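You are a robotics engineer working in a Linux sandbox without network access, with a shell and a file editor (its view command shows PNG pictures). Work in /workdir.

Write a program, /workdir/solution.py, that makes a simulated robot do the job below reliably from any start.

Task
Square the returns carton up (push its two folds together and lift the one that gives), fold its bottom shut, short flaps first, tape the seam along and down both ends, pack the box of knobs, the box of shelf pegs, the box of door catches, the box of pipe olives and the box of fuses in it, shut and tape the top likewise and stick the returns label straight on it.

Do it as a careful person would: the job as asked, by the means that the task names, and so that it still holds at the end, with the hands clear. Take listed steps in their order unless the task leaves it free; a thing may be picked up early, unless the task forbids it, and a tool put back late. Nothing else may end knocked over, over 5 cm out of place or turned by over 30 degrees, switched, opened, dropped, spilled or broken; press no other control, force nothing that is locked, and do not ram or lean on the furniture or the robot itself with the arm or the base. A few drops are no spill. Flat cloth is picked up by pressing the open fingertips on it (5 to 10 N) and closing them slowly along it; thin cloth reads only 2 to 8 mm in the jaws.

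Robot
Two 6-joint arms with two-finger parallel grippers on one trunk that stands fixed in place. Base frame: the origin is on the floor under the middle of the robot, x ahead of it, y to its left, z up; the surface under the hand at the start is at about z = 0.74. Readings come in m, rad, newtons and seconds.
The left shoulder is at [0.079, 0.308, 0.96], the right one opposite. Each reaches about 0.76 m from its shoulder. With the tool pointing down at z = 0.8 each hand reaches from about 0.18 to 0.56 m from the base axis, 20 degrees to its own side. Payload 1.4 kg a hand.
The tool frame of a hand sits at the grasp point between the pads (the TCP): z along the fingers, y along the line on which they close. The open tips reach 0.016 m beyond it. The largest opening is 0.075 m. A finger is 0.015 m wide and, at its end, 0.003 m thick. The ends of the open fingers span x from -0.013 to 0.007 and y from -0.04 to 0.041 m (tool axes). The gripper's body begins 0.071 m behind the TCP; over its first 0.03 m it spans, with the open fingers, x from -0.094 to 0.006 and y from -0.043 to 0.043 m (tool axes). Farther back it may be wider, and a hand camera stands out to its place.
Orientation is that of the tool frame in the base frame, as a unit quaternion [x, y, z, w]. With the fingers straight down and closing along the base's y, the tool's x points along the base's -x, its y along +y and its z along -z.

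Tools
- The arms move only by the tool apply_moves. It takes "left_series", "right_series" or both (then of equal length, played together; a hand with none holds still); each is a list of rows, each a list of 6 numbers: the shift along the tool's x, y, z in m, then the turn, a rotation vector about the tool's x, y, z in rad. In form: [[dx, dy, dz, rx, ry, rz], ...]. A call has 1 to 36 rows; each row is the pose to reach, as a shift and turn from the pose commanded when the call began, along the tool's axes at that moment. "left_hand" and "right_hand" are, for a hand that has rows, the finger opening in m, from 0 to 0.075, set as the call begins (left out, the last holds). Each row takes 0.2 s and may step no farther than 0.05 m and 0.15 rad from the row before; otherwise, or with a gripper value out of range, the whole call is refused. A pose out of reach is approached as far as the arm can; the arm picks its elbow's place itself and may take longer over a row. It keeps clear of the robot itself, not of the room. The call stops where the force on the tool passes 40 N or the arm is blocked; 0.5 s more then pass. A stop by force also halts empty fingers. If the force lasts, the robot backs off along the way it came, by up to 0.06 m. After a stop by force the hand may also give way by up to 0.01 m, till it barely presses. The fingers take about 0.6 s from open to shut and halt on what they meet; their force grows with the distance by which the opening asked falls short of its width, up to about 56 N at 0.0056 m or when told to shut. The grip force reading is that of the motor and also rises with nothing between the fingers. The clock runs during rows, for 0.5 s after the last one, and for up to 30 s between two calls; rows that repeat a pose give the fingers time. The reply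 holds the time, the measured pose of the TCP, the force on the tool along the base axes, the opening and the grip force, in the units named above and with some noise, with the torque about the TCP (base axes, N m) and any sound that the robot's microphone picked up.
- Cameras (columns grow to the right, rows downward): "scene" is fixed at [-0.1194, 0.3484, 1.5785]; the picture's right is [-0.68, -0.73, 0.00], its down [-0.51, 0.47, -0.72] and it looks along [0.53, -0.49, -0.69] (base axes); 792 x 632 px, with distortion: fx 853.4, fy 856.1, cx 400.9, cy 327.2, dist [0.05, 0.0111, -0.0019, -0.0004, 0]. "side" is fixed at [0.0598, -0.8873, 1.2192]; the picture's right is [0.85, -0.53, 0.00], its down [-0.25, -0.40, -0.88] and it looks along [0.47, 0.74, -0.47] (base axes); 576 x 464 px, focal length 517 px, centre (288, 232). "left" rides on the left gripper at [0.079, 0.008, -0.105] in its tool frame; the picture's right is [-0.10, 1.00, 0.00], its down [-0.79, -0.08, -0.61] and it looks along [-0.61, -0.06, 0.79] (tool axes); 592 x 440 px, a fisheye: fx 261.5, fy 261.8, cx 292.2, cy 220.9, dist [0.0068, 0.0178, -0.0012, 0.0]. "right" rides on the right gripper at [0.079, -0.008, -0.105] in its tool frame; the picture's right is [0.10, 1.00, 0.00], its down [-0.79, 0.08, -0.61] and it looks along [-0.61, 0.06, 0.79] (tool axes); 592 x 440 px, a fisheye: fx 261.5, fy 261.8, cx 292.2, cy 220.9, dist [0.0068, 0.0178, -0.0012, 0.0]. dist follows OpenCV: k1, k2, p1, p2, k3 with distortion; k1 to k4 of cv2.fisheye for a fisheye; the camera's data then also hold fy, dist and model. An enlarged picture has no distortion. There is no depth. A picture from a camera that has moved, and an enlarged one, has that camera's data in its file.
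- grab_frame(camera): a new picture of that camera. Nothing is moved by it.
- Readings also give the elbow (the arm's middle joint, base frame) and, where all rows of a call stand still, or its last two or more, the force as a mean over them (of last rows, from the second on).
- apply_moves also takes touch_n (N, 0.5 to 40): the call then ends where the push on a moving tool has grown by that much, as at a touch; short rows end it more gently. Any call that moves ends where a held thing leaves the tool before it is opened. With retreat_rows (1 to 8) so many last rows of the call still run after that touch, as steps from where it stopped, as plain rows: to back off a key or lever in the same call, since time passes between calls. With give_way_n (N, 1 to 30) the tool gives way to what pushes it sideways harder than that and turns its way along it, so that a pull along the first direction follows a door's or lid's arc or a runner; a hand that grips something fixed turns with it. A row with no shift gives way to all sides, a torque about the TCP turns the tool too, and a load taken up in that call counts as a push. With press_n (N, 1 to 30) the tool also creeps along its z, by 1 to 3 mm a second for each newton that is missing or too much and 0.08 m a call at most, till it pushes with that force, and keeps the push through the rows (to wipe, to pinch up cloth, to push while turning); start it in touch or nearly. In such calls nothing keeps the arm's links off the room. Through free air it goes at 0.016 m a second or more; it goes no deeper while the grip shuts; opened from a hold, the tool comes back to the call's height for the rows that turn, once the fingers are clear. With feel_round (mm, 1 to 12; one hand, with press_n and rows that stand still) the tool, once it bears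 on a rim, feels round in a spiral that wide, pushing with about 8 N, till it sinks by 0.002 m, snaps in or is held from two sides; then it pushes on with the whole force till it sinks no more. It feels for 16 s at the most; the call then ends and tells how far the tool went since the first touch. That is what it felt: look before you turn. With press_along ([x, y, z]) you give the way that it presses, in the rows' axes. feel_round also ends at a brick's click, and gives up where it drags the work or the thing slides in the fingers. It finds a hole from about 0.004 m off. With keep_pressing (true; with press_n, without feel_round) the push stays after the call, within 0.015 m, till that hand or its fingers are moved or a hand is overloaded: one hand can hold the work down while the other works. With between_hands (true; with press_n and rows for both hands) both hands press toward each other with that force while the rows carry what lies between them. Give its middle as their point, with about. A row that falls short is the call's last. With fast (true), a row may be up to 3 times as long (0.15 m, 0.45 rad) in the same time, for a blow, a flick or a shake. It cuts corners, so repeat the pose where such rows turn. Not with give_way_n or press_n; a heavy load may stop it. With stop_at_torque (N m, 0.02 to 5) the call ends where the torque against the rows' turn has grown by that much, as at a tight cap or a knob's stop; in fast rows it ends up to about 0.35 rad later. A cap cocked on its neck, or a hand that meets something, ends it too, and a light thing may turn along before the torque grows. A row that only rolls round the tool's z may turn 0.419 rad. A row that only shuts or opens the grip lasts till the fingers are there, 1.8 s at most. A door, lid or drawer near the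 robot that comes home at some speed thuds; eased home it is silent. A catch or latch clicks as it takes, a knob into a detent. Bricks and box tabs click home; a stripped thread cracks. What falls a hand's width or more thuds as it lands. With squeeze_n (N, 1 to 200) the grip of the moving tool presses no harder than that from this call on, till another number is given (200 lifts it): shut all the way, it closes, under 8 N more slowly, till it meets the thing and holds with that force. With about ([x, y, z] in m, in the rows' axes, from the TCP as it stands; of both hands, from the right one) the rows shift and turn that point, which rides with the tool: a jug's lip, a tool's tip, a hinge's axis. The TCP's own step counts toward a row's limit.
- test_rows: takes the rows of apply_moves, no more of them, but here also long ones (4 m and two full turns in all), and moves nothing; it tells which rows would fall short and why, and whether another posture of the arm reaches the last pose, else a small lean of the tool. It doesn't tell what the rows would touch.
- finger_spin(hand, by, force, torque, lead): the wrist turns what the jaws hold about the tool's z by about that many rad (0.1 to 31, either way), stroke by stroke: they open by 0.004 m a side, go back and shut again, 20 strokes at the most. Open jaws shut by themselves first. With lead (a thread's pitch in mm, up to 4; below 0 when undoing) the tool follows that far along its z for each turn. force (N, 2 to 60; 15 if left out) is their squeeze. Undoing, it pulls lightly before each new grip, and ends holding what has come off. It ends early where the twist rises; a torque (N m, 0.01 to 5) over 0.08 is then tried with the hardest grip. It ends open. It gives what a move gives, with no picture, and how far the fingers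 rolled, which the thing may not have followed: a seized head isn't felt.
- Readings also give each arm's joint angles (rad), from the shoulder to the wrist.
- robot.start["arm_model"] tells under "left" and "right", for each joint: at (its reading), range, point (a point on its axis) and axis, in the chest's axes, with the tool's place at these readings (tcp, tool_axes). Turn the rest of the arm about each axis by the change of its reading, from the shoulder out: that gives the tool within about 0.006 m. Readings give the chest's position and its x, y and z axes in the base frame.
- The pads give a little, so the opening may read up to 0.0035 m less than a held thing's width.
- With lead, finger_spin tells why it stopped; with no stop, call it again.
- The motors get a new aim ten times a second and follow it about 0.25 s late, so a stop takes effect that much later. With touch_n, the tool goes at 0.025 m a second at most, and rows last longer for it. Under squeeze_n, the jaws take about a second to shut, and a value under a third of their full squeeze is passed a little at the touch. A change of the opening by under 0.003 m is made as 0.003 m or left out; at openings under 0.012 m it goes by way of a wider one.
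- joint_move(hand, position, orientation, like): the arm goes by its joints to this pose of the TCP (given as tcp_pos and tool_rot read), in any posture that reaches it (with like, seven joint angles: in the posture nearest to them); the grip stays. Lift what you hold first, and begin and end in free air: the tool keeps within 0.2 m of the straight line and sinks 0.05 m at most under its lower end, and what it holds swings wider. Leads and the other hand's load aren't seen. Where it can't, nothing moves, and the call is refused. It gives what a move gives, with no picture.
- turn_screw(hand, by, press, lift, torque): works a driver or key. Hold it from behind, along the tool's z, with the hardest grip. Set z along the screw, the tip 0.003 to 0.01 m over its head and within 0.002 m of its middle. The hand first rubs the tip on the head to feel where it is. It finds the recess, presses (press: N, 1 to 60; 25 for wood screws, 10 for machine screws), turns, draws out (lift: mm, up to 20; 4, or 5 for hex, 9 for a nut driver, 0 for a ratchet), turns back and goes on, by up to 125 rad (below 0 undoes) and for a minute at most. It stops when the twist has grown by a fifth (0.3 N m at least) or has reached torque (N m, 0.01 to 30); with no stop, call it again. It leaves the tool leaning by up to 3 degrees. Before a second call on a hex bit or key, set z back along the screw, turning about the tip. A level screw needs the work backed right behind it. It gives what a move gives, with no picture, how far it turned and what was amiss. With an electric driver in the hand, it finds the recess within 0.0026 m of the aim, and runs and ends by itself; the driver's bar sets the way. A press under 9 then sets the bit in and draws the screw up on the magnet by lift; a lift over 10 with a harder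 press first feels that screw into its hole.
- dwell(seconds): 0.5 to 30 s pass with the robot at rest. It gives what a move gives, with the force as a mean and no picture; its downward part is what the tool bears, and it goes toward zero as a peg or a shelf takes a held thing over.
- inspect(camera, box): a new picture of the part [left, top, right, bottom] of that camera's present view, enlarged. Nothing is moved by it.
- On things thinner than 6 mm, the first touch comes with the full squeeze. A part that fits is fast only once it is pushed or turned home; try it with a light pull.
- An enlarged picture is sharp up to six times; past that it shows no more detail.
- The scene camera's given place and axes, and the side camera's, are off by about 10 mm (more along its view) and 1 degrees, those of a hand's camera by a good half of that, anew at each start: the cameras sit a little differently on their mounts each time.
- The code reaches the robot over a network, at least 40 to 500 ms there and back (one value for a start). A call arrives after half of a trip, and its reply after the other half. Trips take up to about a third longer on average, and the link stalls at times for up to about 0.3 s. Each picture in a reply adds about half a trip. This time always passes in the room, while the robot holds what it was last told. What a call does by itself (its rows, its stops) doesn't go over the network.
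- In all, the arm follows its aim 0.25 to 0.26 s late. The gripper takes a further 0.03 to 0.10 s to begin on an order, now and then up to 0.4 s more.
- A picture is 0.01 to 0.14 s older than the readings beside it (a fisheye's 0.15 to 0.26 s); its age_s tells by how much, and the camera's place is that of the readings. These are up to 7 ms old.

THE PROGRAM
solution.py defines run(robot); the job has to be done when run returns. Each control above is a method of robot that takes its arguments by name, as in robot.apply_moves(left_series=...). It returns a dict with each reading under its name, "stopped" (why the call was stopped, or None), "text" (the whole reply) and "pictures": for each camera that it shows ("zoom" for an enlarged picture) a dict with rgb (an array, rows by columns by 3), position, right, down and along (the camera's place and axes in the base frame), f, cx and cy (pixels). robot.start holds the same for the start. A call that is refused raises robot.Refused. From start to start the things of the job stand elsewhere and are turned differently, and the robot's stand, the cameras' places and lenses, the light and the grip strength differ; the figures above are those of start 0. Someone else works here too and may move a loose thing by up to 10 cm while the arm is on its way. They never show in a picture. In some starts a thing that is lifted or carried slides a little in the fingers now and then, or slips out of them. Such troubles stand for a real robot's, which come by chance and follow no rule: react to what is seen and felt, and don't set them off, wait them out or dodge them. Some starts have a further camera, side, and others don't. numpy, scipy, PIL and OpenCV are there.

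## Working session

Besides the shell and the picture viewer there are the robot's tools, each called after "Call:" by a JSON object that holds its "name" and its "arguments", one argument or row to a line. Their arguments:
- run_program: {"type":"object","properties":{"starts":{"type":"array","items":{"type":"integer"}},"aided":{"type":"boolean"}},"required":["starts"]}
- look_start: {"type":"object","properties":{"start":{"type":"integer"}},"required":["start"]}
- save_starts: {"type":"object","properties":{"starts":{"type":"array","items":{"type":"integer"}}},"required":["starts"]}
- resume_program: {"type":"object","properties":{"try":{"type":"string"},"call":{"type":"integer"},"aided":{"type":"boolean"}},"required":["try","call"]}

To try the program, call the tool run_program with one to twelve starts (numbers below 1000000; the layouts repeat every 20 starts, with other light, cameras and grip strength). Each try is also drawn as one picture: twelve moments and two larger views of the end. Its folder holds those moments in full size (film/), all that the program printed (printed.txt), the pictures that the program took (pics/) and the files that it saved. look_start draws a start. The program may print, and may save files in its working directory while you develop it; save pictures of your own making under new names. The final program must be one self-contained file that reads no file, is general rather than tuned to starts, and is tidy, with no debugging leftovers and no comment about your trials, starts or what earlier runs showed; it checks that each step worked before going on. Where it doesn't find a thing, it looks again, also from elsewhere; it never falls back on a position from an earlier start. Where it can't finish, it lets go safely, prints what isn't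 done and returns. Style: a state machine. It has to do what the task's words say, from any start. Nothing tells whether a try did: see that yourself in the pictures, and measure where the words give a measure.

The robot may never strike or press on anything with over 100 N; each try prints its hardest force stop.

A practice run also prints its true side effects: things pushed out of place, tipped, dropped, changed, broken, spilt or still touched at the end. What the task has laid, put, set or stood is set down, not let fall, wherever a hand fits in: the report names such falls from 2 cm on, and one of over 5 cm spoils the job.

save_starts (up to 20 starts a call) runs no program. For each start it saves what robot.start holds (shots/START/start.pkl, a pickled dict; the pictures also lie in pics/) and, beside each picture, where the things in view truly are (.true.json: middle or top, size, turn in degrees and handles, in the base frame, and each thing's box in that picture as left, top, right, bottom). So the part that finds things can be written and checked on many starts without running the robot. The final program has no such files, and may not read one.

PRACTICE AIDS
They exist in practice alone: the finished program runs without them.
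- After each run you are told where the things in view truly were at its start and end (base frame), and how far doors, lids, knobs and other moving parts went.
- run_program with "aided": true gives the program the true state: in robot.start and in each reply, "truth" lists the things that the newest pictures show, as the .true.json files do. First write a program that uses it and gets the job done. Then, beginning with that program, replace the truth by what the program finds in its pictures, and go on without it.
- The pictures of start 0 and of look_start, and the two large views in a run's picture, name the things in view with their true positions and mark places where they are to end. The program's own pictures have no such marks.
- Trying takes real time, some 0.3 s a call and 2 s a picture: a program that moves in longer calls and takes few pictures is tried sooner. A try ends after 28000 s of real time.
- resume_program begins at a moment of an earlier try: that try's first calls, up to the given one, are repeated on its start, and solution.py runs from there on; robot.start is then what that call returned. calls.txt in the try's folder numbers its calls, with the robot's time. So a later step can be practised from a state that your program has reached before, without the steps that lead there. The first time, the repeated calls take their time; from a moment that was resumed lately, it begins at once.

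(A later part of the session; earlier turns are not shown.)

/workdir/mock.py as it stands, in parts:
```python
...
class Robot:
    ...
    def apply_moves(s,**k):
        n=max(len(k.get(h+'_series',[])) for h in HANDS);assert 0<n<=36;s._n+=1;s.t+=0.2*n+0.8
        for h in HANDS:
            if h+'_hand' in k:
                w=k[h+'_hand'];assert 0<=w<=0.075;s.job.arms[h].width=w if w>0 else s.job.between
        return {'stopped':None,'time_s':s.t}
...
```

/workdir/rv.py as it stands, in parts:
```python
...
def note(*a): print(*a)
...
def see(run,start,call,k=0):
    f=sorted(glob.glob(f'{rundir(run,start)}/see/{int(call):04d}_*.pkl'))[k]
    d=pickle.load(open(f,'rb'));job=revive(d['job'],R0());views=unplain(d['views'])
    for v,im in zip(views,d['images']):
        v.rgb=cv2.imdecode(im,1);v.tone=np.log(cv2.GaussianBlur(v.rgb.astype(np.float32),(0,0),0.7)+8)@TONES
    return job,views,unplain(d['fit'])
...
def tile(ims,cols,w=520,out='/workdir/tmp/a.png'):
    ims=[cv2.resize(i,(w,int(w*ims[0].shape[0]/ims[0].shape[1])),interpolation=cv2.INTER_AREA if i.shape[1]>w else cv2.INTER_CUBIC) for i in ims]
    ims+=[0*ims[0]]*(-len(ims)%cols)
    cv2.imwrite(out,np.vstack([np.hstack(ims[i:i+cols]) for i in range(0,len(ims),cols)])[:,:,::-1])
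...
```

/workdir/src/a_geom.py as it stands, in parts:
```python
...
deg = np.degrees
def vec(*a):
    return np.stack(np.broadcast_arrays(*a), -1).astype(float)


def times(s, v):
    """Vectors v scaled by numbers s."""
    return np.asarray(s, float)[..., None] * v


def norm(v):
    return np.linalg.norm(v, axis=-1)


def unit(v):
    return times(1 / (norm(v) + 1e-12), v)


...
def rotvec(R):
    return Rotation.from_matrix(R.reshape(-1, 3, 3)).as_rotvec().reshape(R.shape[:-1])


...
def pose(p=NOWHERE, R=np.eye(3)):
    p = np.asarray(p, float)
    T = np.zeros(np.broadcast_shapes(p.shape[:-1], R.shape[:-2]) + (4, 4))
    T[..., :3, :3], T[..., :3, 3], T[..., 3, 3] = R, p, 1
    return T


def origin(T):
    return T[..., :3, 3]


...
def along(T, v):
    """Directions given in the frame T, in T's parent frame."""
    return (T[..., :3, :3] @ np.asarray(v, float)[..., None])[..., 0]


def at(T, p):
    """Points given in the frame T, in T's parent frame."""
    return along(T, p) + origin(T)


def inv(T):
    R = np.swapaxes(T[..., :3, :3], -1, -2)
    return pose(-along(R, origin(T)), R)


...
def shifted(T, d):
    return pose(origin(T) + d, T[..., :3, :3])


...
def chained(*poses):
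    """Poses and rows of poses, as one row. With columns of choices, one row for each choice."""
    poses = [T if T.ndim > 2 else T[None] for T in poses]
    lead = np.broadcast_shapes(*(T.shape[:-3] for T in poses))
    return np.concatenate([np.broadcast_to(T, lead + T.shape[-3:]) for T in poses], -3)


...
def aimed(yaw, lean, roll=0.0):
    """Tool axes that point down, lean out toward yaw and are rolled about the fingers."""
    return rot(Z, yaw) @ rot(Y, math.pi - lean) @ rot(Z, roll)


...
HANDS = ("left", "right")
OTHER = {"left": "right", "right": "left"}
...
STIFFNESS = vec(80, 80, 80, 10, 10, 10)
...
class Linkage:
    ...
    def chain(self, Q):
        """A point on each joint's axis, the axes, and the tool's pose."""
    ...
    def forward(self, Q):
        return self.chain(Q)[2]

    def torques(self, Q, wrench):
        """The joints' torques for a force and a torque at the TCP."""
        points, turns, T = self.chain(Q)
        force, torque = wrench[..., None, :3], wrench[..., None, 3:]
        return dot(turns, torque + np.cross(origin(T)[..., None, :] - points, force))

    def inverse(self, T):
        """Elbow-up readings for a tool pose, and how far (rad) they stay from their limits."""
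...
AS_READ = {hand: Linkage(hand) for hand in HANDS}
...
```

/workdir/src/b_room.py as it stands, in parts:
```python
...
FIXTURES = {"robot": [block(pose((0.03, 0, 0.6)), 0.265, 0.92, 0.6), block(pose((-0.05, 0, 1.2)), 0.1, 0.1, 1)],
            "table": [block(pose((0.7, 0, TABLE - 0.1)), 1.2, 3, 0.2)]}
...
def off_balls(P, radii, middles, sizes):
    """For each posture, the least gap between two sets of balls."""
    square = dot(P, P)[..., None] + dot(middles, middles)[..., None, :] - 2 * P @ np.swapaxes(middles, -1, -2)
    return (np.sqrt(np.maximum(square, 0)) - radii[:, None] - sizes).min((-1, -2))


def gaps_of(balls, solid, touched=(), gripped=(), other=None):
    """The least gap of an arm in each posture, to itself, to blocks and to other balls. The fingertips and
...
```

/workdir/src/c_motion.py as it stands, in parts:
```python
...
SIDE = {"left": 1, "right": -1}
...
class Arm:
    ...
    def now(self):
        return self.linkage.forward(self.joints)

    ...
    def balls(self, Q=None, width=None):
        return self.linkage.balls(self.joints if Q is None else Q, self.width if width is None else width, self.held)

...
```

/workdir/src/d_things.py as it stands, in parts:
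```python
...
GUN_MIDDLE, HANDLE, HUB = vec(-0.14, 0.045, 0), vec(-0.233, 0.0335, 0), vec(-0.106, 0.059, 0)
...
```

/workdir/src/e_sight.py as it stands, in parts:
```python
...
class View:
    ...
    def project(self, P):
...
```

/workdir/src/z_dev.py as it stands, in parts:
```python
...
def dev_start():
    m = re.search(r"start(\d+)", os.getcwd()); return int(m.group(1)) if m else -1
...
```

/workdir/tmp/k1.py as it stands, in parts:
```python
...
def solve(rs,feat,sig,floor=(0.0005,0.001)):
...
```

```bash
cd /workdir && cat src/m_job.py src/z_dev.py; cat tmp/k1.py; cat tmp/dev_a.py; cat rv.py
```

```text
# ----------------------------------------------------------------------------
# The job.
# ----------------------------------------------------------------------------
class State(enum.Enum):
    SURVEY = "find the things"
    CLEAR = "make room for the carton"
    SQUARE = "square the carton up"
    STAND = "stand it on end"
    BOTTOM_SHORT = "fold the bottom's short flaps"
    BOTTOM_LONG = "fold the bottom's long flaps"
    BOTTOM_TAPE = "tape the bottom"
    TURN = "turn the carton over"
    PACK = "pack the boxes"
    TOP_SHORT = "fold the top's short flaps"
    TOP_LONG = "fold the top's long flaps"
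    TOP_TAPE = "tape the top"
    STOW = "put the tape gun back"
    LABEL = "stick the label on"
    DONE = "done"


STATES = list(State)
TRIES = 5


class Job(Labelling):
    """Each state's step returns the state to go to, or None for the next one. A step that meets trouble is
    backed out of and tried again from what is seen then."""

    def __init__(self, robot):
        super().__init__(robot)
        self.state = State.SURVEY
        self.tries = dict.fromkeys(State, 0)
        self.packed = {}
        self.label_in_hand = None

    @property
    def site(self):
        return self.top_site if STATES.index(self.state) >= STATES.index(State.TURN) else self.bottom_site

    def steps(self):
        return {State.SURVEY: self.survey, State.CLEAR: self.clear, State.SQUARE: self.square, State.STAND: self.stand,
                State.BOTTOM_SHORT: self.fold_short, State.BOTTOM_LONG: self.fold_long, State.BOTTOM_TAPE: self.seal,
                State.TURN: self.turn, State.PACK: self.pack_next,
                State.TOP_SHORT: self.fold_short, State.TOP_LONG: self.fold_long, State.TOP_TAPE: self.seal,
                State.STOW: self.stow_gun, State.LABEL: self.label}

    def run(self):
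        while self.state is not State.DONE:
            if self.checkpoint(): return  # DEV
            try:
                self.state = self.steps()[self.state]() or STATES[STATES.index(self.state) + 1]
            except (Trouble, self.robot.Refused) as trouble:
                print(f"While trying to {self.state.value}: {trouble}.")
                note("!!! TROUBLE", self.state.name, trouble)  # DEV
                self.tries[self.state] += 1
                self.recover()
                if self.tries[self.state] >= TRIES:
                    return print("Not done:", "; ".join(state.value for state in STATES[STATES.index(self.state):-1]) + ".")
        self.checkpoint()  # DEV
        print("The carton is packed, taped and labelled.")

    def clear(self):
        self.bottom_site, self.top_site = self.choose_site(BOTTOM_SITES, 0.16), self.choose_site(TOP_SITES, 0.1)
        self.make_room(self.keep_out(), open_carton(self.top_site))

    def seal(self):
        self.tape()
        if not self.check_tape():
            raise Trouble("the tape has gaps")

    def turn(self):
        self.turn_over()
        if not self.on_end():
            raise Trouble("the carton isn't upright")

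    def pack_next(self):
        waiting = [name for name in BOXES if name not in self.packed]
        if waiting:
            self.centre()
            self.pack(waiting[0])
            return State.PACK

    def recover(self):
        """Takes the load off both hands, sets down what they hold, stands back and looks."""
        for step in (self.ease_off, self.set_down, self.look_again):
            try:
                step()
            except (Trouble, self.robot.Refused) as trouble:
                note("!!! in recovery", step.__name__, trouble)  # DEV
                print(f"While backing off: {trouble}.")

    def ease_off(self):
        self.move({hand: arm.now for hand, arm in self.arms.items()})
        empty = [hand for hand in HANDS if hand not in self.holding and not (hand == "left" and self.label_in_hand)]
        self.grip({hand: max(self.arms[hand].width, 0.03) for hand in empty if self.arms[hand].width > 0.0009} or {"left": self.arms["left"].width})
        for hand, arm in self.arms.items():
            if gaps_of(arm.balls(), self.blocks()) < 0.02:
                ways = chained(backed(arm.now, 0.05), hovering(arm.now, 0.06), raised(arm.now, 0.06))[:, None]
                self.move({hand: ways[np.argmax(self.rate(hand, ways, arm.width, held=arm.held))]})

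    def set_down(self):
        for hand, (name, grip, width) in list(self.holding.items()):
            if self.arms[hand].width < width - 0.008:
                del self.holding[hand]
                self.arms[hand].let_go()
                self.things[name] = self.things[name].placed(level(self.arms[hand].now @ inv(grip), origin(self.things[name].T)[2]))
                self.find(name)
            else:
                self.put(hand, self.things[name].T, min(OPEN, width + 0.024))

    def look_again(self):
        if self.state is not State.SURVEY:
            self.eyes.loosen(carton_doubt(0.008, 0.06, 0.04, dict.fromkeys(range(4), 0.1)))
            self.stand_back()
            self.watch()


def run(robot):
    Job(robot).run()


# ---- development only -------------------------------------------------------
np.set_printoptions(suppress=True, linewidth=200)
def dev_start():
    m = re.search(r"start(\d+)", os.getcwd()); return int(m.group(1)) if m else -1
def plain(o):
    if isinstance(o, enum.Enum): return ("@enum", o.name)
    if isinstance(o, dict): return ("@dict", [(plain(k), plain(v)) for k, v in o.items()])
    if isinstance(o, (list, tuple)): return ("@list" if isinstance(o, list) else "@tuple", [plain(v) for v in o])
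    if globals().get(type(o).__name__) is type(o) and type(o).__name__ != "Rotation":
        return ("@obj", type(o).__name__, {k: plain(v) for k, v in o.__dict__.items() if k not in ("robot", "motion", "tone", "rgb", "views_seen", "reply", "last", "truth") and not (k == "arms" and isinstance(o, Eyes))})
    return o
def unplain(o):
    if not isinstance(o, tuple): return o
    if o[0] == "@enum": return State[o[1]]
    if o[0] == "@dict": return {unplain(k): unplain(v) for k, v in o[1]}
    if o[0] == "@obj":
        x = object.__new__(globals()[o[1]]); x.__dict__.update({k: unplain(v) for k, v in o[2].items()}); return x
    return (list if o[0] == "@list" else tuple)(unplain(v) for v in o[1])
def dev_truth(self):
    T = getattr(self.eyes, "truth", {})
    c = T.get("returns carton")
    if not c: return ""
    return f" TRUE {c['centre']} yaw {c['yaw']} tilt {c['tilt']} " + " ".join("".join(w[0] for w in n.split()[2:]) + f"={t['now']:.0f}" for n, t in T.items() if "now" in t and "carton" in n and abs(t["now"]) > 3)
def show(self, label, views, fit):
    if fit is None: return note(f"  see {label}: nothing")
    t = fit.thing
    s = f"  see {label} [{self.calls()}] {'+'.join(v.camera[:2] for v in views)} share {fit.share:.2f} n {fit.count} " + "/".join(f"{(m > 0.3).mean():.2f}" if len(m) else "-" for m in fit.met)
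    if isinstance(t, Carton):
        s += f" p {origin(t.T).round(3)} wall {origin(t.wall(3)).round(3)} yaw {deg(yaw_of(axis(t.T, 0))):.1f} up {axis(t.T, 2)[2]:.2f} corner {deg(t.corner):.0f} flaps {[round(deg(t.flaps[1, k])) for k in range(4)]}" + ("" if label in ("learn", "flat") else dev_truth(self))
    else:
        s += f" p {at(t.T, GUN_MIDDLE if isinstance(t, Gun) else NOWHERE).round(3)} yaw {deg(yaw_of(axis(t.T, 0))):.1f}"
        for n, k in getattr(self.eyes, "truth", {}).items():
            if n.split()[-1] in label.split() and "carton" not in n: s += f" TRUE {k.get('centre')} {k.get('yaw')} {k.get('tilt')}"
    note(s)
    os.makedirs("see", exist_ok=True)
    name = f"see/{self.calls():04d}_{len(os.listdir('see')):03d}_{label.split(' shown')[0].replace(' ', '_')}"
    shown = [v for v in views if True][-4:] if len(views) != len(fit.cameras) else views
    ims = []
    for v in views[:16]:
        match = [T for T in fit.cameras if gap(T, v.T)[0] < 0.06 and gap(T, v.T)[1] < 0.25]
        if not match: continue
        T0, v.T = v.T, min(match, key=lambda T: gap(T, v.T)[0] + gap(T, v.T)[1])
        im = v.rgb.copy(); O = Outline(v, t, self.screens("carton") if isinstance(t, Carton) else (), spacing=6)
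        for p, k in zip(O.uv, O.met()): cv2.circle(im, tuple((p * 16).astype(int)), 18, (0, 255, 0) if k > 0.3 else (255, 0, 255), -1, cv2.LINE_AA, 4)
        v.T = T0
        ims.append(cv2.resize(im, (528, 420), interpolation=cv2.INTER_AREA))
    if ims: cv2.imwrite(name + ".jpg", np.hstack(ims[:4])[:, :, ::-1])
    if len(views) <= 4:
        with open(name + ".pkl", "wb") as f:
            pickle.dump({"job": plain(self), "views": plain(views), "fit": plain(t), "images": [cv2.imencode(".jpg", v.rgb, [cv2.IMWRITE_JPEG_QUALITY, 97, cv2.IMWRITE_JPEG_SAMPLING_FACTOR, cv2.IMWRITE_JPEG_SAMPLING_FACTOR_444])[1] for v in views]}, f)
def checkpoint(self):
    t = getattr(self, "reply", self.robot.start)["time_s"]
    note(f"=== {self.state.name} call {self.calls()} t={t:.1f} real {time.time() - T_REAL:.0f}")
    with open(f"cp_{self.calls():04d}_{self.state.name}.pkl", "wb") as f: pickle.dump({"t": t, "call": self.calls(), "job": plain(self)}, f)
    return self.state.name in STOP
Job.show, Job.checkpoint = show, checkpoint
T_REAL = time.time()
def revive(data, robot):
    job = unplain(data); job.robot = robot; job.eyes.motion, job.eyes.arms = job, job.arms
    return job
def run(robot):
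    import traceback
    robot.no_side = dev_start() // 20 % 2 == 1 and NO_SIDE
    job = None
    if robot.start["time_s"] > 0:
        found = []
        for f in glob.glob(f"/workdir/runs/{RESUME}*_start{dev_start()}/cp_*.pkl"):
            call = int(os.path.basename(f).split("_")[1])
            try: t = [float(l.split()[1]) for l in open(os.path.dirname(f) + "/calls.txt") if l.split()[0] == str(call)]
            except OSError: continue
            if t and abs(t[0] - robot.start["time_s"]) < 2.5: found.append(f)
        f = max(found); d = pickle.load(open(f, "rb"))
        job = revive(d["job"], robot); job.base = d["call"]; job.tries = dict.fromkeys(State, 0); note("resumed", f)
    else: job = Job(robot)
    try: (EXPERIMENT or Job.run)(job)
    except Exception: note("!!! CRASH", traceback.format_exc()); raise
STOP, NO_SIDE, EXPERIMENT, RESUME = (), True, None, ""
from rv import *
import devlib as D
def recs(f):
    out=[];f=open(f,'rb')
    while True:
        try: out.append(pickle.load(f))
        except EOFError: return out
def flat(t):
    R=rot(Z,rad(t['yaw']))@rot(X,rad(90));a=rad(2)
    return Carton(pose(vec(*t['centre'][:2],0.7436)+R@heading(a)*0.085,R),a)
F=pickle.load(open('tmp/cal_fits.pkl','rb'))
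print(F.keys(),{k:np.shape(v) for k,v in F[5][0].items()})
MASS=[(1.4,1,2,1),(1.0,2,3,2),(0.45,3,4,3)]
def grav(L,Q):
    P,A,T=L.chain(Q)
    M=[(m,(P[...,a,:]+P[...,b,:])/2,l) for m,a,b,l in MASS]+[(0.4,at(T,(-0.044,0,-0.15)),4),(0.6,at(T,(-0.044,0,-0.085)),5),(0.06,at(T,(0.07,0,-0.11)),5)]
    return sum(dot(np.cross(p[...,None,:]-P,-9.81*m*Z),A)*(np.arange(6)<=l) for m,p,l in M)
Lam=np.diag(1/vec(*[0.01]*3,*[0.05]*3)**2)
def rows(r):
    h=r['h'];q=AS_READ[h].inverse(r['tool'])[0];mounted=inv(r['tool'])@r['given']
    def cam(e): return Linkage(h,e).camera(q,mounted)@inv(mounted)
    J=np.array([nudge_between(cam(np.zeros(17)),cam(1e-5*e))/1e-5 for e in np.eye(17)]).T
    return J,grav(AS_READ[h],q),q
def solve(rs,feat,sig,floor=(0.0005,0.001)):
    A=[];N=np.diag(1/np.array(sig)**2);W=[];X_=[]
    Q=np.diag([floor[0]**2]*3+[floor[1]**2]*3)
    for r in rs:
        H=r['H']+1e-6*Lam;xm=np.linalg.solve(H,(H+Lam)@r['x']);w=np.linalg.inv(np.linalg.inv(H)+Q);A.append(feat(*r['rows']));W.append(w);X_.append(xm)
    k=np.ones(len(rs))
    for it in range(8):
        Nn=N+sum(kk*a.T@w@a for kk,a,w in zip(k,A,W));g=sum(kk*a.T@w@x for kk,a,w,x in zip(k,A,W,X_));p=np.linalg.solve(Nn,g)
        chi=np.array([(x-a@p)@w@(x-a@p) for a,w,x in zip(A,W,X_)]);k=1/(1+chi/(3*np.median(chi)+5))
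    return p,chi,np.sqrt(np.diag(np.linalg.inv(Nn)))
if __name__=='__main__':
  for s,res in F.items():
    for h in HANDS:
        rs=[r for r in res if r['h']==h and r['frac']>0.8 and r['n']>70]
        for r in rs: r['rows']=rows(r)
        G=np.array([r['rows'][1] for r in rs])
        print(s,h,len(rs),G.min(0).round(1),G.max(0).round(1))
        for nm,f,sg in (('base',lambda J,g,q:J,[]),('grav',lambda J,g,q:np.hstack([J,(J[:,5:11]*g)[:,1:5]]),[0.02]*4),('sign',lambda J,g,q:np.hstack([J,(J[:,5:11]*np.tanh(g/0.05))[:,3:6]]),[0.02]*3),('scale',lambda J,g,q:np.hstack([J,(J[:,5:11]*q)]),[0.02]*6)):
            p,chi,sd=solve(rs,f,np.append(ARM_DOUBT,sg))
            print(f'  {nm} chi {np.median(chi):.1f}',deg(p[5:11]).round(1),(1000*p[17:]).round(1),(1000*sd[17:]).round(1))
TRIES=2
_ct=Job.check_tape
Job.check_tape=lambda self:(_ct(self),True)[1]
"""review helpers: from rv import *; job,views,fit=see('051',5,'0036')"""
import sys,os,glob,pickle
sys.path.insert(0,'/workdir')
exec(''.join(open(f).read() for f in sorted(glob.glob('/workdir/src/*.py'))))
def note(*a): print(*a)
class R0:
    Refused=Exception
def rundir(run,start): return glob.glob(f'/workdir/runs/{run}*_start{start}')[0]
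def see(run,start,call,k=0):
    f=sorted(glob.glob(f'{rundir(run,start)}/see/{int(call):04d}_*.pkl'))[k]
    d=pickle.load(open(f,'rb'));job=revive(d['job'],R0());views=unplain(d['views'])
    for v,im in zip(views,d['images']):
        v.rgb=cv2.imdecode(im,1);v.tone=np.log(cv2.GaussianBlur(v.rgb.astype(np.float32),(0,0),0.7)+8)@TONES
    return job,views,unplain(d['fit'])
def cp(run,start,call): return revive(pickle.load(open(glob.glob(f'{rundir(run,start)}/cp_{int(call):04d}_*')[0],'rb'))['job'],R0())
def tile(ims,cols,w=520,out='/workdir/tmp/a.png'):
    ims=[cv2.resize(i,(w,int(w*ims[0].shape[0]/ims[0].shape[1])),interpolation=cv2.INTER_AREA if i.shape[1]>w else cv2.INTER_CUBIC) for i in ims]
    ims+=[0*ims[0]]*(-len(ims)%cols)
    cv2.imwrite(out,np.vstack([np.hstack(ims[i:i+cols]) for i in range(0,len(ims),cols)])[:,:,::-1])
def mark(im,uv,c=(0,255,0),s=1,o=(0,0),r=2):
    for p in np.reshape(uv,(-1,2)): cv2.circle(im,tuple((((p-o+0.5)*s-0.5)*16).astype(int).tolist()),int(16*r),c,-1,cv2.LINE_AA,4)
```

```bash
cd /workdir && grep -n "===" runs/051_start10/trace.txt; awk '/=== BOTTOM_TAPE/{f=1} f' runs/051_start10/trace.txt | cut -c1-230 | head -110
```

```text
1:=== SURVEY call 0 t=0.0 real 0
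34:=== CLEAR call 28 t=37.2 real 95
62:=== SQUARE call 59 t=87.7 real 228
81:=== STAND call 81 t=127.8 real 356
97:=== BOTTOM_SHORT call 100 t=159.2 real 439
182:=== BOTTOM_LONG call 178 t=253.6 real 718
226:=== BOTTOM_TAPE call 226 t=315.7 real 923
296:=== BOTTOM_TAPE call 307 t=421.4 real 1238
=== BOTTOM_TAPE call 226 t=315.7 real 923
  see watch [230] sc+si+le+ri share 0.89 n 692 0.82/0.98/0.92/0.84 p [ 0.395 -0.142  0.876] wall [ 0.32  -0.185  0.876] yaw -57.7 up 1.00 corner 88 flaps [103, 50, 104, 52] TRUE [0.323, -0.193, 0.876] yaw -58.0 tilt 90 fbf=52 bbf=
  plan shift the gun: 0.9957 (8 of 9)
  gun to [ 0.568 -0.605  0.769] 21.0 [-0.195] [0.] [-1] [0.]
    [231] t=322.1 r p=[400,-634,840] e=[0,0,3] a=1 F=[-4,4,-1] w=54
  see confirm tape gun [234] sc+si+ri share 0.83 n 212 0.93/0.86/0.63 p [ 0.452 -0.613  0.77 ] yaw 10.7 TRUE [0.449, -0.616, 0.769] 10.0 0
    [235] t=324.8 r p=[399,-636,774] e=[-1,-1,7] a=0 F=[-1,1,3] w=54
    [236] t=325.9 r p=[400,-633,773] e=[-1,1,6] a=0 F=[-4,1,5] w=54
    [237] t=327.1 r p=[397,-635,771] e=[-3,-1,4] a=0 F=[-5,2,6] w=54
    [238] t=328.6 r p=[398,-636,769] e=[-2,-1,2] a=0 F=[-3,4,6] w=22/52
    [239] t=330.1 r p=[377,-643,770] e=[3,-1,-9] a=1 F=[4,-2,-1] w=22/52
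    [240] t=331.2 r p=[377,-643,769] e=[3,-1,5] a=0 F=[3,-1,5] w=22/52
    [241] t=332.5 r p=[375,-646,763] e=[1,-4,-1] a=1 F=[2,0,6] w=54
    [242] t=334.2 r p=[374,-645,822] e=[0,-3,-15] a=0 F=[-1,0,-2] w=54
  see confirm tape gun [245] sc+si+ri share 0.82 n 206 0.93/0.69/0.76 p [ 0.43  -0.606  0.771] yaw 19.8 TRUE [0.426, -0.61, 0.769] 19.0 0
    [246] t=339.9 r p=[373,-614,831] e=[0,0,0] a=0 F=[0,-3,-1] w=54
    [247] t=341.8 r p=[373,-637,832] e=[-1,1,-4] a=1 F=[2,-3,0] w=54
  see confirm tape gun [250] sc+si+ri share 0.78 n 193 0.89/0.59/0.70 p [ 0.428 -0.607  0.77 ] yaw 20.3 TRUE [0.426, -0.61, 0.769] 19.0 0
    [251] t=344.6 r p=[384,-635,769] e=[-2,0,2] a=0 F=[-1,1,2] w=54
    [252] t=345.7 r p=[385,-632,765] e=[0,3,-2] a=1 F=[-1,2,1] w=54
    [253] t=346.8 r p=[386,-638,768] e=[1,-3,1] a=0 F=[-1,2,-1] w=54
    [254] t=348.5 r p=[387,-638,768] e=[1,-3,1] a=0 F=[0,0,-1] w=22/52
    [255] t=349.8 r p=[378,-637,812] e=[1,2,-4] a=0 F=[1,0,-5] w=22/52
  taping [105] [30] 0.014 0.01 [-0.077  0.     0.067] [ 0.42 -0.   -0.91] 0.013 [-0.059  0.074  0.063] [ 0.57 -0.52 -0.64]
  plan tape the carton where it stands: 0.0139 (1 of 1)
    [256] t=355.2 r p=[519,-429,1017] e=[0,0,0] a=0 F=[0,-1,-4] w=22/52
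    [257] t=357.1 r p=[532,-354,1046] e=[1,0,-4] a=0 F=[2,-1,-4] w=22/52
    [258] t=359.5 l p=[354,-76,1029] e=[0,1,1] a=0 F=[0,0,1] w=75
  see watch [261] sc+si+le share 0.93 n 479 0.88/0.98/0.91 p [ 0.395 -0.143  0.877] wall [ 0.319 -0.186  0.877] yaw -57.9 up 1.00 corner 88 flaps [104, 50, 103, 51] TRUE [0.323, -0.193, 0.876] yaw -58.0 tilt 90 lbf=90 fbf=52 bbf=5
    [262] t=361.6 l p=[355,-77,1010] e=[1,1,-4] a=1 F=[3,-5,3] w=75
    [263] t=362.7 l p=[353,-78,1012] e=[-1,0,-2] a=0 F=[2,-2,0] w=75
    [264] t=366.2 l p=[348,-75,941] e=[-6,3,-3] a=1 F=[0,0,18] w=74
    [265] t=367.9 l p=[348,-75,941] e=[-6,3,-2] a=1 F=[1,-1,15] w=31
  see gauge [269] sc+si+le+ri share 0.75 n 198 0.93/0.23/0.93 p [ 0.529 -0.354  0.994] yaw 130.2
  roller in hand off by [0.7 2.7 4.6]
  see watch [272] sc+si+le share 0.94 n 504 0.84/0.95/0.96 p [ 0.395 -0.141  0.877] wall [ 0.32  -0.184  0.877] yaw -58.0 up 1.00 corner 88 flaps [90, 90, 90, 90] TRUE [0.324, -0.192, 0.876] yaw -59.0 tilt 90 lbf=90 lw=88 fbf=90 b
    [273] t=371.6 r p=[518,-335,1048] e=[0,0,-3] a=1 F=[2,-2,-3] w=22/52
    [274] t=372.7 r p=[517,-335,1049] e=[0,1,-2] a=0 F=[1,0,-3] w=22/52
    [275] t=373.8 r p=[517,-335,1051] e=[0,1,0] a=0 F=[0,1,-4] w=22/52
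    [276] t=375.1 r p=[510,-324,1054] e=[2,-4,2] a=1 F=[4,-2,-2] w=22/52
    roller [137.   1.   1.] []
    [277] t=376.6 r p=[509,-325,1054] e=[-3,1,2] a=1 F=[2,-2,-5] w=22/52 | heard: rip
    [278] t=378.7 r p=[509,-326,1090] e=[-3,0,-1] a=1 F=[1,-3,-5] w=22/52 | heard: rip
    roller [132.  -3.  40.] ['rip', 'rip']
    roller [132.  -3.  40.] ['rip', 'rip']
    [279] t=380.0 r p=[510,-330,1092] e=[-2,-3,1] a=1 F=[-1,0,-4] w=22/52
    [280] t=382.7 r p=[481,-279,1138] e=[-1,-1,1] a=0 F=[3,-1,-2] w=22/52
    [281] t=383.8 r p=[482,-278,1127] e=[0,0,6] a=1 F=[2,-2,0] w=22/52 | heard: rip
    roller [113.   2.  64.] ['rip', 'rip', 'rip']
    [282] t=385.5 r p=[480,-277,1125] e=[-2,1,-2] a=0 F=[0,0,2] w=22/53
    [283] t=388.4 r p=[438,-213,1129] e=[-7,6,-3] a=3 F=[1,-1,5] w=22/52 | heard: rip, rip
    roller [56. -5. 61.] ['rip', 'rip', 'rip', 'rip', 'rip']
    [284] t=390.3 l p=[348,-76,999] e=[0,-1,3] a=1 F=[-3,4,-3] w=30
    [285] t=393.2 l p=[431,-53,976] e=[4,-1,1] a=1 F=[3,-1,0] w=0
  see watch [288] sc+si+le share 0.93 n 473 0.86/0.98/0.91 p [ 0.396 -0.141  0.877] wall [ 0.321 -0.184  0.878] yaw -57.9 up 1.00 corner 88 flaps [90, 89, 90, 90] TRUE [0.324, -0.192, 0.876] yaw -59.0 tilt 90 bbf=90 lbf=91 bw=92 f
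    [289] t=396.8 l p=[427,-55,934] e=[-1,-4,-5] a=1 F=[1,-1,14] w=0
    [290] t=404.7 r p=[288,35,1103] e=[15,-25,14] a=13 F=[3,-13,1] w=22/52 | heard: rip, rip, rip, rip
    roller [-103.   -1.   62.] ['rip', 'rip', 'rip', 'rip', 'rip', 'rip', 'rip', 'rip', 'rip']
    [291] t=405.9 r p=[290,28,1109] e=[13,-25,20] a=11 F=[3,-6,-2] w=22/52
  see watch [294] sc+si+le share 0.77 n 466 0.73/0.90/0.65 p [ 0.4   -0.139  0.877] wall [ 0.325 -0.182  0.877] yaw -58.0 up 1.00 corner 88 flaps [90, 91, 90, 90] TRUE [0.328, -0.189, 0.876] yaw -59.0 tilt 90 bbf=90 lbf=91 bw=92 l
    [295] t=409.4 r p=[276,37,1114] e=[30,-74,72] a=26 F=[3,-26,-4] w=23/51 | right hand out of reach, approached as far as the arm can: row 8 (row 8: the arm would meet the other arm; short by 0.011 m and 0.0 rad)
!!! TROUBLE BOTTOM_TAPE right hand out of reach, approached as far as the arm can
    [297] t=411.1 l p=[461,-19,939] e=[13,18,4] a=3 F=[-6,3,0] w=0 r p=[280,49,1113] e=[4,12,-1] a=5 F=[4,-23,-3] w=24/52
    [298] t=412.3 l p=[461,-20,940] e=[14,17,5] a=3 F=[-3,3,0] w=0
    [299] t=414.0 l p=[467,21,973] e=[3,3,2] a=1 F=[2,0,0] w=0
    [300] t=415.6 r p=[256,128,1074] e=[0,0,0] a=0 F=[-5,-1,-8] w=22/52 | right hand out of reach, approached as far as the arm can: row 3 (row 3: the arm would meet the other arm; short by 0.018 m and 0.07 rad)
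!!! in recovery set_down right hand out of reach, approached as far as the arm can
    [302] t=418.3 l p=[405,80,1014] e=[2,-2,-5] a=1 F=[3,-1,0] w=0
    [303] t=421.4 r p=[310,-158,1035] e=[-2,0,-2] a=1 F=[1,2,-3] w=22/52
  see watch [307] sc+si+le+ri share 0.82 n 547 0.69/0.89/0.82/0.88 p [ 0.386 -0.148  0.877] wall [ 0.311 -0.191  0.878] yaw -57.8 up 1.00 corner 88 flaps [90, 90, 89, 90] TRUE [0.314, -0.198, 0.876] yaw -58.0 tilt 90 fbf=90 lbf=91
=== BOTTOM_TAPE call 307 t=421.4 real 1238
  taping [105] [30] 0.013 0.01 [-0.077  0.     0.067] [ 0.42 -0.   -0.91] 0.014 [-0.059  0.074  0.063] [ 0.57 -0.51 -0.64]
  plan tape the carton where it stands: 0.0143 (1 of 1)
    [308] t=427.7 r p=[522,-364,1047] e=[-1,-3,-4] a=1 F=[-3,2,-6] w=22/52
    [309] t=430.0 l p=[345,-83,1031] e=[-1,0,1] a=0 F=[-2,3,-1] w=75
  see watch [312] sc+si+le share 0.79 n 531 0.75/0.86/0.75 p [ 0.386 -0.148  0.878] wall [ 0.311 -0.191  0.878] yaw -57.9 up 1.00 corner 88 flaps [91, 89, 84, 91] TRUE [0.314, -0.198, 0.876] yaw -58.0 tilt 90 lbf=91 fbf=90 bbf=90 
    [313] t=432.1 l p=[345,-83,1010] e=[-1,0,-5] a=1 F=[3,-5,2] w=75
    [314] t=433.1 l p=[346,-82,1015] e=[0,0,0] a=0 F=[2,-2,1] w=75
    [315] t=436.7 l p=[334,-67,941] e=[-12,16,-4] a=4 F=[-2,2,19] w=75
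    [316] t=438.3 l p=[335,-68,942] e=[-10,15,-3] a=4 F=[-2,4,17] w=31
  see gauge [320] sc+si+le+ri share 0.74 n 197 0.86/0.31/0.93 p [ 0.521 -0.364  0.993] yaw 127.4
  roller in hand off by [ 3.4  0.7 -4.7]
  see watch [323] sc+si+le share 0.89 n 517 0.86/0.88/0.91 p [ 0.387 -0.147  0.877] wall [ 0.312 -0.19   0.878] yaw -57.9 up 1.00 corner 88 flaps [90, 90, 90, 90] TRUE [0.315, -0.198, 0.876] yaw -58.0 tilt 90 lbf=91 lw=88 fbf=90 b
    [324] t=442.3 r p=[510,-342,1053] e=[1,0,-3] a=1 F=[2,-1,-3] w=22/52
    [325] t=443.4 r p=[508,-340,1054] e=[-1,1,-2] a=1 F=[2,-1,-3] w=22/52
    [326] t=444.5 r p=[508,-341,1054] e=[-1,0,-2] a=0 F=[0,0,-5] w=22/53
    [327] t=445.8 r p=[501,-330,1057] e=[1,-4,2] a=1 F=[2,-3,-5] w=22/52
    roller [137.   1.   0.] ['rip', 'rip', 'rip', 'rip', 'rip', 'rip', 'rip', 'rip', 'rip', 'snap']
    [328] t=447.5 r p=[500,-333,1057] e=[-4,0,1] a=1 F=[1,-3,-5] w=22/52 | heard: rip
    [329] t=449.6 r p=[500,-333,1094] e=[-4,0,-1] a=1 F=[0,-1,-5] w=22/52 | heard: rip
    roller [132.  -4.  41.] ['rip', 'rip']
    roller [132.  -4.  41.] ['rip', 'rip']
    [330] t=450.9 r p=[502,-335,1095] e=[-2,-2,-1] a=1 F=[1,0,-4] w=22/52
    [331] t=453.6 r p=[473,-283,1142] e=[-1,0,1] a=0 F=[1,-1,-2] w=22/52
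    [332] t=454.7 r p=[472,-283,1130] e=[-2,0,4] a=0 F=[3,-2,-1] w=22/52
    roller [110.   0.  63.] ['rip', 'rip']
    [333] t=456.2 r p=[470,-282,1127] e=[-4,1,-2] a=1 F=[0,-1,2] w=22/52 | heard: rip
    [334] t=459.1 r p=[428,-217,1132] e=[-8,7,-3] a=3 F=[2,-2,7] w=22/52 | heard: rip, rip
    roller [54. -5. 61.] ['rip', 'rip', 'rip', 'rip', 'rip']
    [335] t=461.0 l p=[335,-69,1000] e=[0,0,4] a=1 F=[-2,3,-3] w=30
    [336] t=463.1 l p=[418,-54,972] e=[-1,3,-2] a=1 F=[-2,1,-1] w=0
  see watch [339] sc+si+le share 0.89 n 473 0.68/0.94/0.94 p [ 0.386 -0.147  0.878] wall [ 0.311 -0.191  0.878] yaw -57.9 up 1.00 corner 88 flaps [90, 90, 90, 90] TRUE [0.315, -0.198, 0.876] yaw -58.0 tilt 90 bbf=90 lbf=91 bw=92 l
    [340] t=466.5 l p=[418,-58,937] e=[0,0,-2] a=0 F=[-1,0,13] w=0
    [341] t=473.2 r p=[285,21,1107] e=[25,-35,16] a=10 F=[1,-3,2] w=22/52 | right hand out of reach, approached as far as the arm can: row 30 (row 30: the arm would meet the other arm; short by 0.005 m and 0.0 rad) | heard: rip, r
!!! TROUBLE BOTTOM_TAPE right hand out of reach, approached as far as the arm can
    [343] t=475.6 l p=[418,-58,942] e=[-1,-1,5] a=1 F=[-3,3,0] w=0 r p=[287,17,1108] e=[1,-1,1] a=0 F=[0,2,-4] w=22/53
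    [344] t=476.9 l p=[418,-58,942] e=[0,-1,5] a=1 F=[-2,1,0] w=0
    [345] t=478.4 l p=[422,-33,991] e=[0,-1,-5] a=0 F=[1,-1,-2] w=0
    [346] t=479.9 r p=[288,18,1168] e=[1,0,0] a=1 F=[0,-3,-6] w=22/52 | heard: snap
    [347] t=485.2 r p=[536,-506,945] e=[0,0,0] a=0 F=[-1,0,-3] w=22/52
```

```bash
cd /workdir && ls runs/051_start10/ runs/051_start10/film | head -60; ls runs/051_start10/see | grep -E "^0(288|294|307)"
```

```text
runs/051_start10/:
calls.txt
cp_0000_SURVEY.pkl
cp_0028_CLEAR.pkl
cp_0059_SQUARE.pkl
cp_0081_STAND.pkl
cp_0100_BOTTOM_SHORT.pkl
cp_0178_BOTTOM_LONG.pkl
cp_0226_BOTTOM_TAPE.pkl
cp_0307_BOTTOM_TAPE.pkl
film
film.png
pics
printed.txt
see
solution.py
trace.txt

runs/051_start10/film:
00_0s.png
01_20s.png
02_52s.png
03_79s.png
04_106s.png
05_133s.png
06_166s.png
07_207s.png
08_258s.png
09_322s.png
10_405s.png
11_499s.png
0288_095_watch.jpg
0288_095_watch.pkl
0294_097_watch.jpg
0294_097_watch.pkl
0307_099_watch.jpg
0307_099_watch.pkl
```

```bash
cd /workdir && cat > tmp/v1.py <<'E'
from rv import *
job,views,fit=see('051',10,'0294')
for h in HANDS:
    a=job.arms[h];print(h,deg(a.joints).round(),a.linkage.chain(a.joints)[0].round(3))
L,R=[job.arms[h].balls() for h in HANDS]
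d=norm(L[0][:,None]-R[0])-L[1][:,None]-R[1]
i,j=np.unravel_index(np.argmin(d),d.shape);print(i,j,d.min(),L[0][i],R[0][j])
full=cv2.imread('runs/051_start10/film/10_405s.png')[:,:,::-1]
ims=[v.rgb for v in views]+[full]
tile(ims,2,700)
E
./py tmp/v1.py
```

```text
left [-29.  50.  58.  48.  48. -26.] [[0.059 0.309 0.959]
 [0.077 0.299 0.959]
 [0.253 0.201 1.129]
 [0.474 0.08  1.107]
 [0.498 0.068 1.038]
 [0.498 0.068 1.038]]
right [ 77.   0. 109.   7.  68. -22.] [[ 0.049 -0.296  0.958]
 [ 0.054 -0.276  0.958]
 [ 0.052 -0.274  1.222]
 [ 0.112 -0.03   1.197]
 [ 0.128  0.035  1.167]
 [ 0.128  0.035  1.167]]
16 43 0.047582855466273416 [0.36337259 0.05140703 1.00701204] [ 0.32381529 -0.03394464  1.04261012]
```

View /workdir/tmp/a.png

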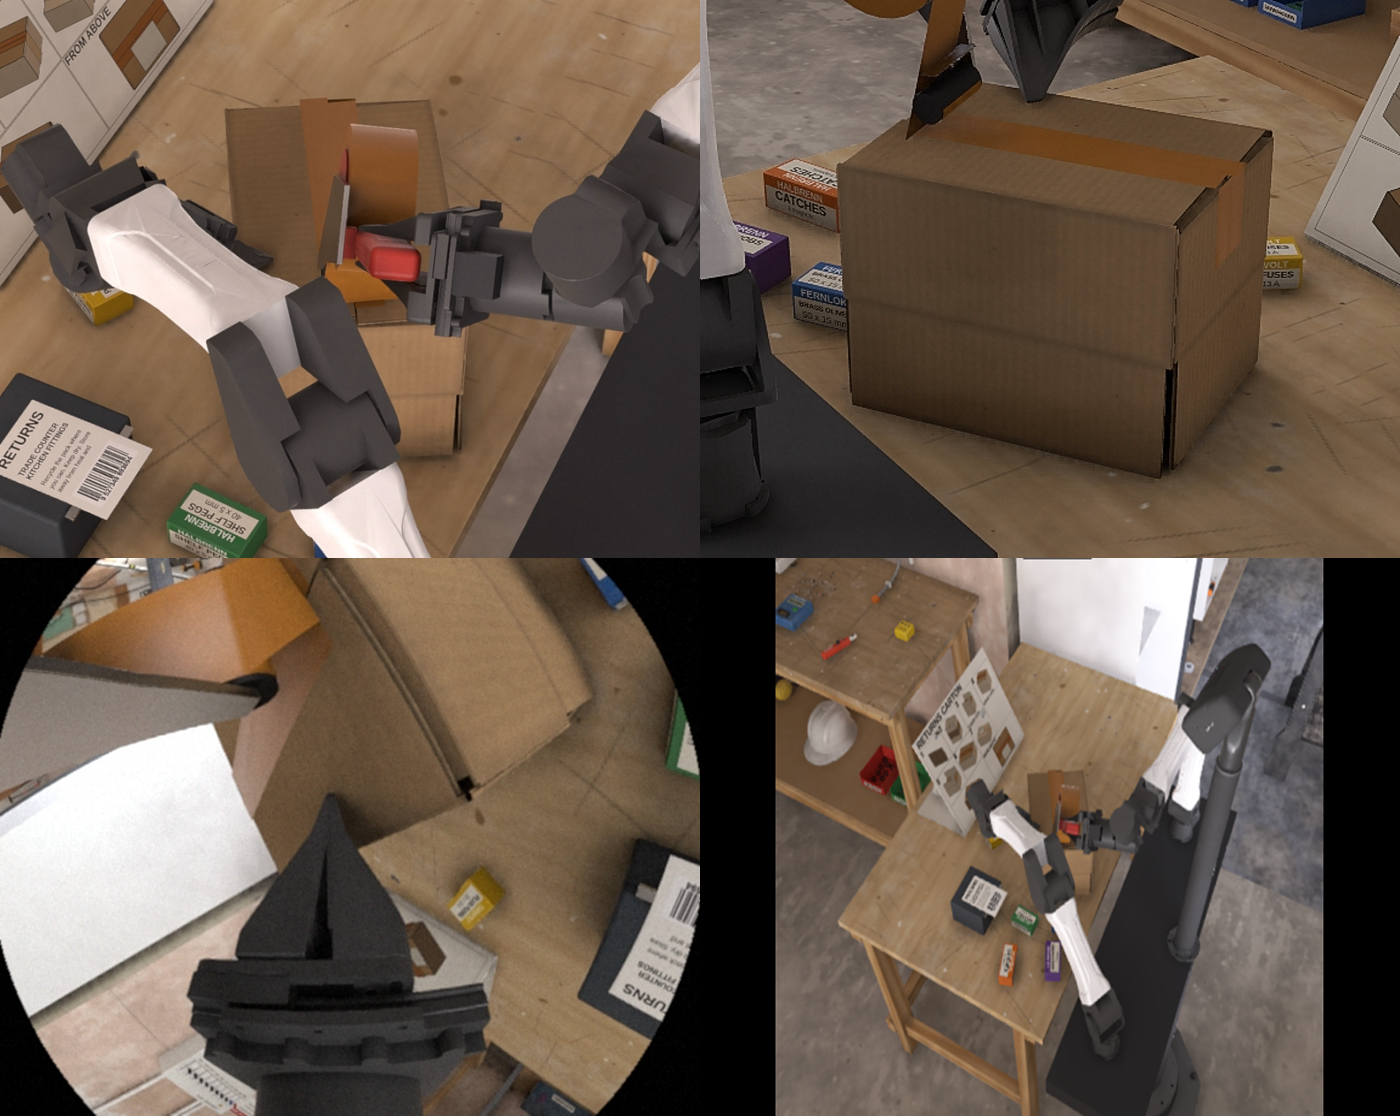

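```bash
cd /workdir && cat > tmp/v1.py <<'E'
from rv import *
job,views,fit=see('051',10,'0294')
ims=[]
for v in views[:2]:
    im=v.rgb.copy()
    for h,c in (('left',(0,255,0)),('right',(0,200,255))):
        P,r=job.arms[h].balls()
        for p,rr in zip(P,r):
            uv=v.project(p);R=v.f[0]*rr/norm(p-origin(v.T))
            cv2.circle(im,tuple(uv.astype(int).tolist()),int(R),c,1,cv2.LINE_AA)
    ims.append(im)
tile(ims[:1],1,1100)
E
./py tmp/v1.py
```

```text
(no output)
```

View /workdir/tmp/a.png

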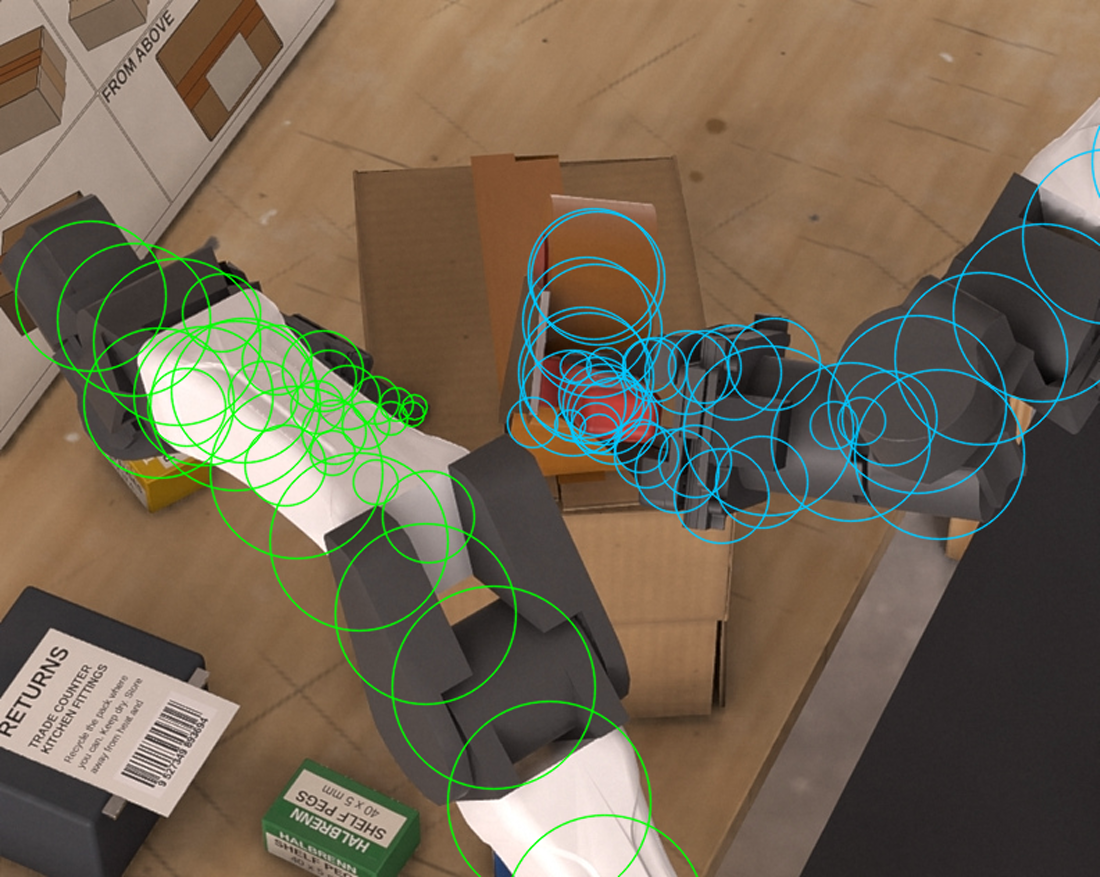

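```bash
cd /workdir && cat > tmp/v1.py <<'E'
from rv import *
job,views,fit=see('051',10,'0294')
for h in HANDS:
    a=job.arms[h];print(h,'joints',deg(a.joints).round(1),'\n meant',deg(a.meant).round(1),'\n sent',deg(a.sent).round(1),'\n angles',deg(a.angles).round(1),'\n torque',((a.sent-a.joints)*STIFFNESS).round(2))
a=job.arms['right'];tau=(a.sent-a.joints)*STIFFNESS
J=np.array([a.linkage.torques(a.joints,e) for e in np.eye(6)]).T
w=np.linalg.solve(J,tau);print(w.round(2))
name,grip,_=job.holding['right'];G=a.now@inv(grip)
for nm,p in dict(end=at(G,(-0.295,0.0335,0)),roll=origin(G),hub=at(G,HUB),cam=at(a.now,(0.085,0,-0.115)),body=at(a.now,(-0.044,0,-0.09)),wr=at(a.now,(-0.044,0,-0.166))).items():
    A=np.array([a.linkage.torques(a.joints,np.append(e,np.cross(p-origin(a.now),e))) for e in np.eye(3)]).T
    t=tau-a.linkage.torques(a.joints,np.append(Z,np.cross(along(a.now,a.middle),Z))*a.weight)
    W=1/vec(0.5,0.8,0.8,0.1,0.1,0.1)
    f=np.linalg.lstsq(A*W[:,None],t*W,rcond=None)[0];print(nm,p.round(3),f.round(1),((A@f-t)*W).round(1))
E
./py tmp/v1.py; grep -E "^(289|290|291|295) " runs/051_start10/calls.txt | cut -c1-200
```

```text
left joints [-29.1  49.8  58.5  47.9  48.4 -25.7] 
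 meant [-29.5  48.9  58.2  49.2  47.3 -25.6] 
 sent [-29.3  54.1  61.6  51.2  36.7 -23.1] 
 angles [29.1 49.8  0.  58.4 48.1 41.6 25.6] 
 torque [-0.25  5.97  4.39  0.57 -2.05  0.45]
right joints [ 76.5   0.2 109.    6.8  67.7 -21.7] 
 meant [ 78.4   1.8 109.3   8.   61.1 -25.3] 
 sent [ 78.   -0.2 109.3   5.   62.6 -27. ] 
 angles [ 76.5   0.2   0.  109.    6.7 157.7 -21.8] 
 torque [ 2.08 -0.59  0.4  -0.32 -0.89 -0.93]
[-0.25 -3.82 -2.52  0.09 -3.39  2.92]
end [0.254 0.094 1.182] [-0.9  9.8 -0.9] [ 0.6  2.2 -2.1  0.6 -0.   2.4]
roll [ 0.346 -0.071  0.954] [ 3.7  1.  -0.8] [-5.3 -0.6 -2.4 -3.6  8.7  7.3]
hub [ 0.323 -0.043  1.069] [3.1 3.6 0.7] [-3.8 -0.5 -3.1 -5.1  4.9  7. ]
cam [ 0.177 -0.051  1.07 ] [7.6 0.7 1. ] [-7.7 -0.8 -2.9 -2.5  8.9  3.9]
body [0.202 0.047 1.154] [-1.9 12.2 -4.1] [ 0.9  3.7 -1.3 -0.5  2.1  6.4]
wr [0.128 0.035 1.167] [-5.3  4.3 -1.5] [ 0.   0.5 -1.7  0.7 12.   6.4]
289 396.8 s apply_moves
290 404.7 s apply_moves
291 405.9 s apply_moves
295 409.4 s apply_moves
```

```bash
cd /workdir && cat mk.sh && cat > tmp/x_probe.py <<'E'
def probe(job):
    rng=np.random.default_rng(dev_start())
    base={'left':pose((0.36,0.25,1.0),aimed(-0.2,0.5)),'right':pose((0.36,-0.25,1.0),aimed(0.2,0.5))}
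    for h in HANDS:
        r=job.robot.joint_move(hand=h,position=origin(base[h]).tolist(),orientation=Rotation.from_matrix(base[h][:3,:3]).as_quat().tolist())
    job.robot.apply_moves(left_series=[[0]*6]*3,right_series=[[0]*6]*3,left_hand=0.02,right_hand=0.02)
    out=[];t0=time.time()
    def rnd(h):
        while True:
            q=rng.uniform(vec(-1.4,-0.6,0.6,-1.3,-1.2,-1.8),vec(1.4,1.4,2.4,1.3,1.2,1.8))
            q[0]=-SIDE[h]*rng.uniform(0.1,1.3)
            T=AS_READ[h].forward(q)
            if not 0.8<T[2,3]<1.35 or T[0,3]<0.22: continue
            q2,sp=AS_READ[h].inverse(T)
            if sp>0.15 and np.abs(q2-q).max()<1e-6 and gaps_of(AS_READ[h].balls(q,0.02),FIXTURES['robot'])>0.04: return q,T
    while time.time()-t0<200 and len(out)<400:
        mover=HANDS[rng.integers(2)];still=OTHER[mover]
        (qm,Tm),(qs,Ts)=rnd(mover),rnd(still)
        M,S=AS_READ[mover].balls(qm,0.02),AS_READ[still].balls(qs,0.02)
        d=norm(M[0][:,None]-S[0])-M[1][:,None]-S[1]
        if not 0.085<d.min()<0.13: continue
        i,j=np.unravel_index(np.argmin(d),d.shape)
        P=shifted(Tm,times(np.linspace(0,0.15,16),unit(S[0][j]-M[0][i])))
        if AS_READ[mover].inverse(P)[1].min()<0.08: continue
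        Qm=np.linspace(AS_READ[mover].inverse(base[mover])[0],qm,7)[1:];Qs=np.linspace(AS_READ[still].inverse(base[still])[0],qs,7)[1:]
        if off_balls(*AS_READ[mover].balls(Qm,0.02),*AS_READ[still].balls(Qs,0.02)).min()<0.08: continue
        poses={mover:chained(AS_READ[mover].forward(Qm),P),still:chained(AS_READ[still].forward(Qs),np.repeat(Ts[None],16,0))}
        call={}
        for h in HANDS:
            Sx=inv(base[h])@poses[h];call[h+'_series']=np.hstack([origin(Sx),rotvec(Sx[:,:3,:3])]).round(6).tolist()
        try: r=job.robot.test_rows(**call)
        except job.robot.Refused as e: r={'text':'REFUSED '+str(e)}
        out.append(dict(mover=mover,poses=poses,text=r['text']))
        if len(out)<4: note({k:v for k,v in r.items() if k!='pictures'})
    note(len(out),time.time()-t0)
    pickle.dump(out,open('probe.pkl','wb'))
EXPERIMENT=probe
E
./mk.sh "$(cat tmp/x_probe.py)"
```

```text
#!/bin/bash
# mk.sh ['python lines to append']  -> solution.py = library + dev helpers + settings
cd /workdir; cat src/*.py > solution.py; printf '%s\n' "$@" >> solution.py; python3 -m py_compile solution.py
```

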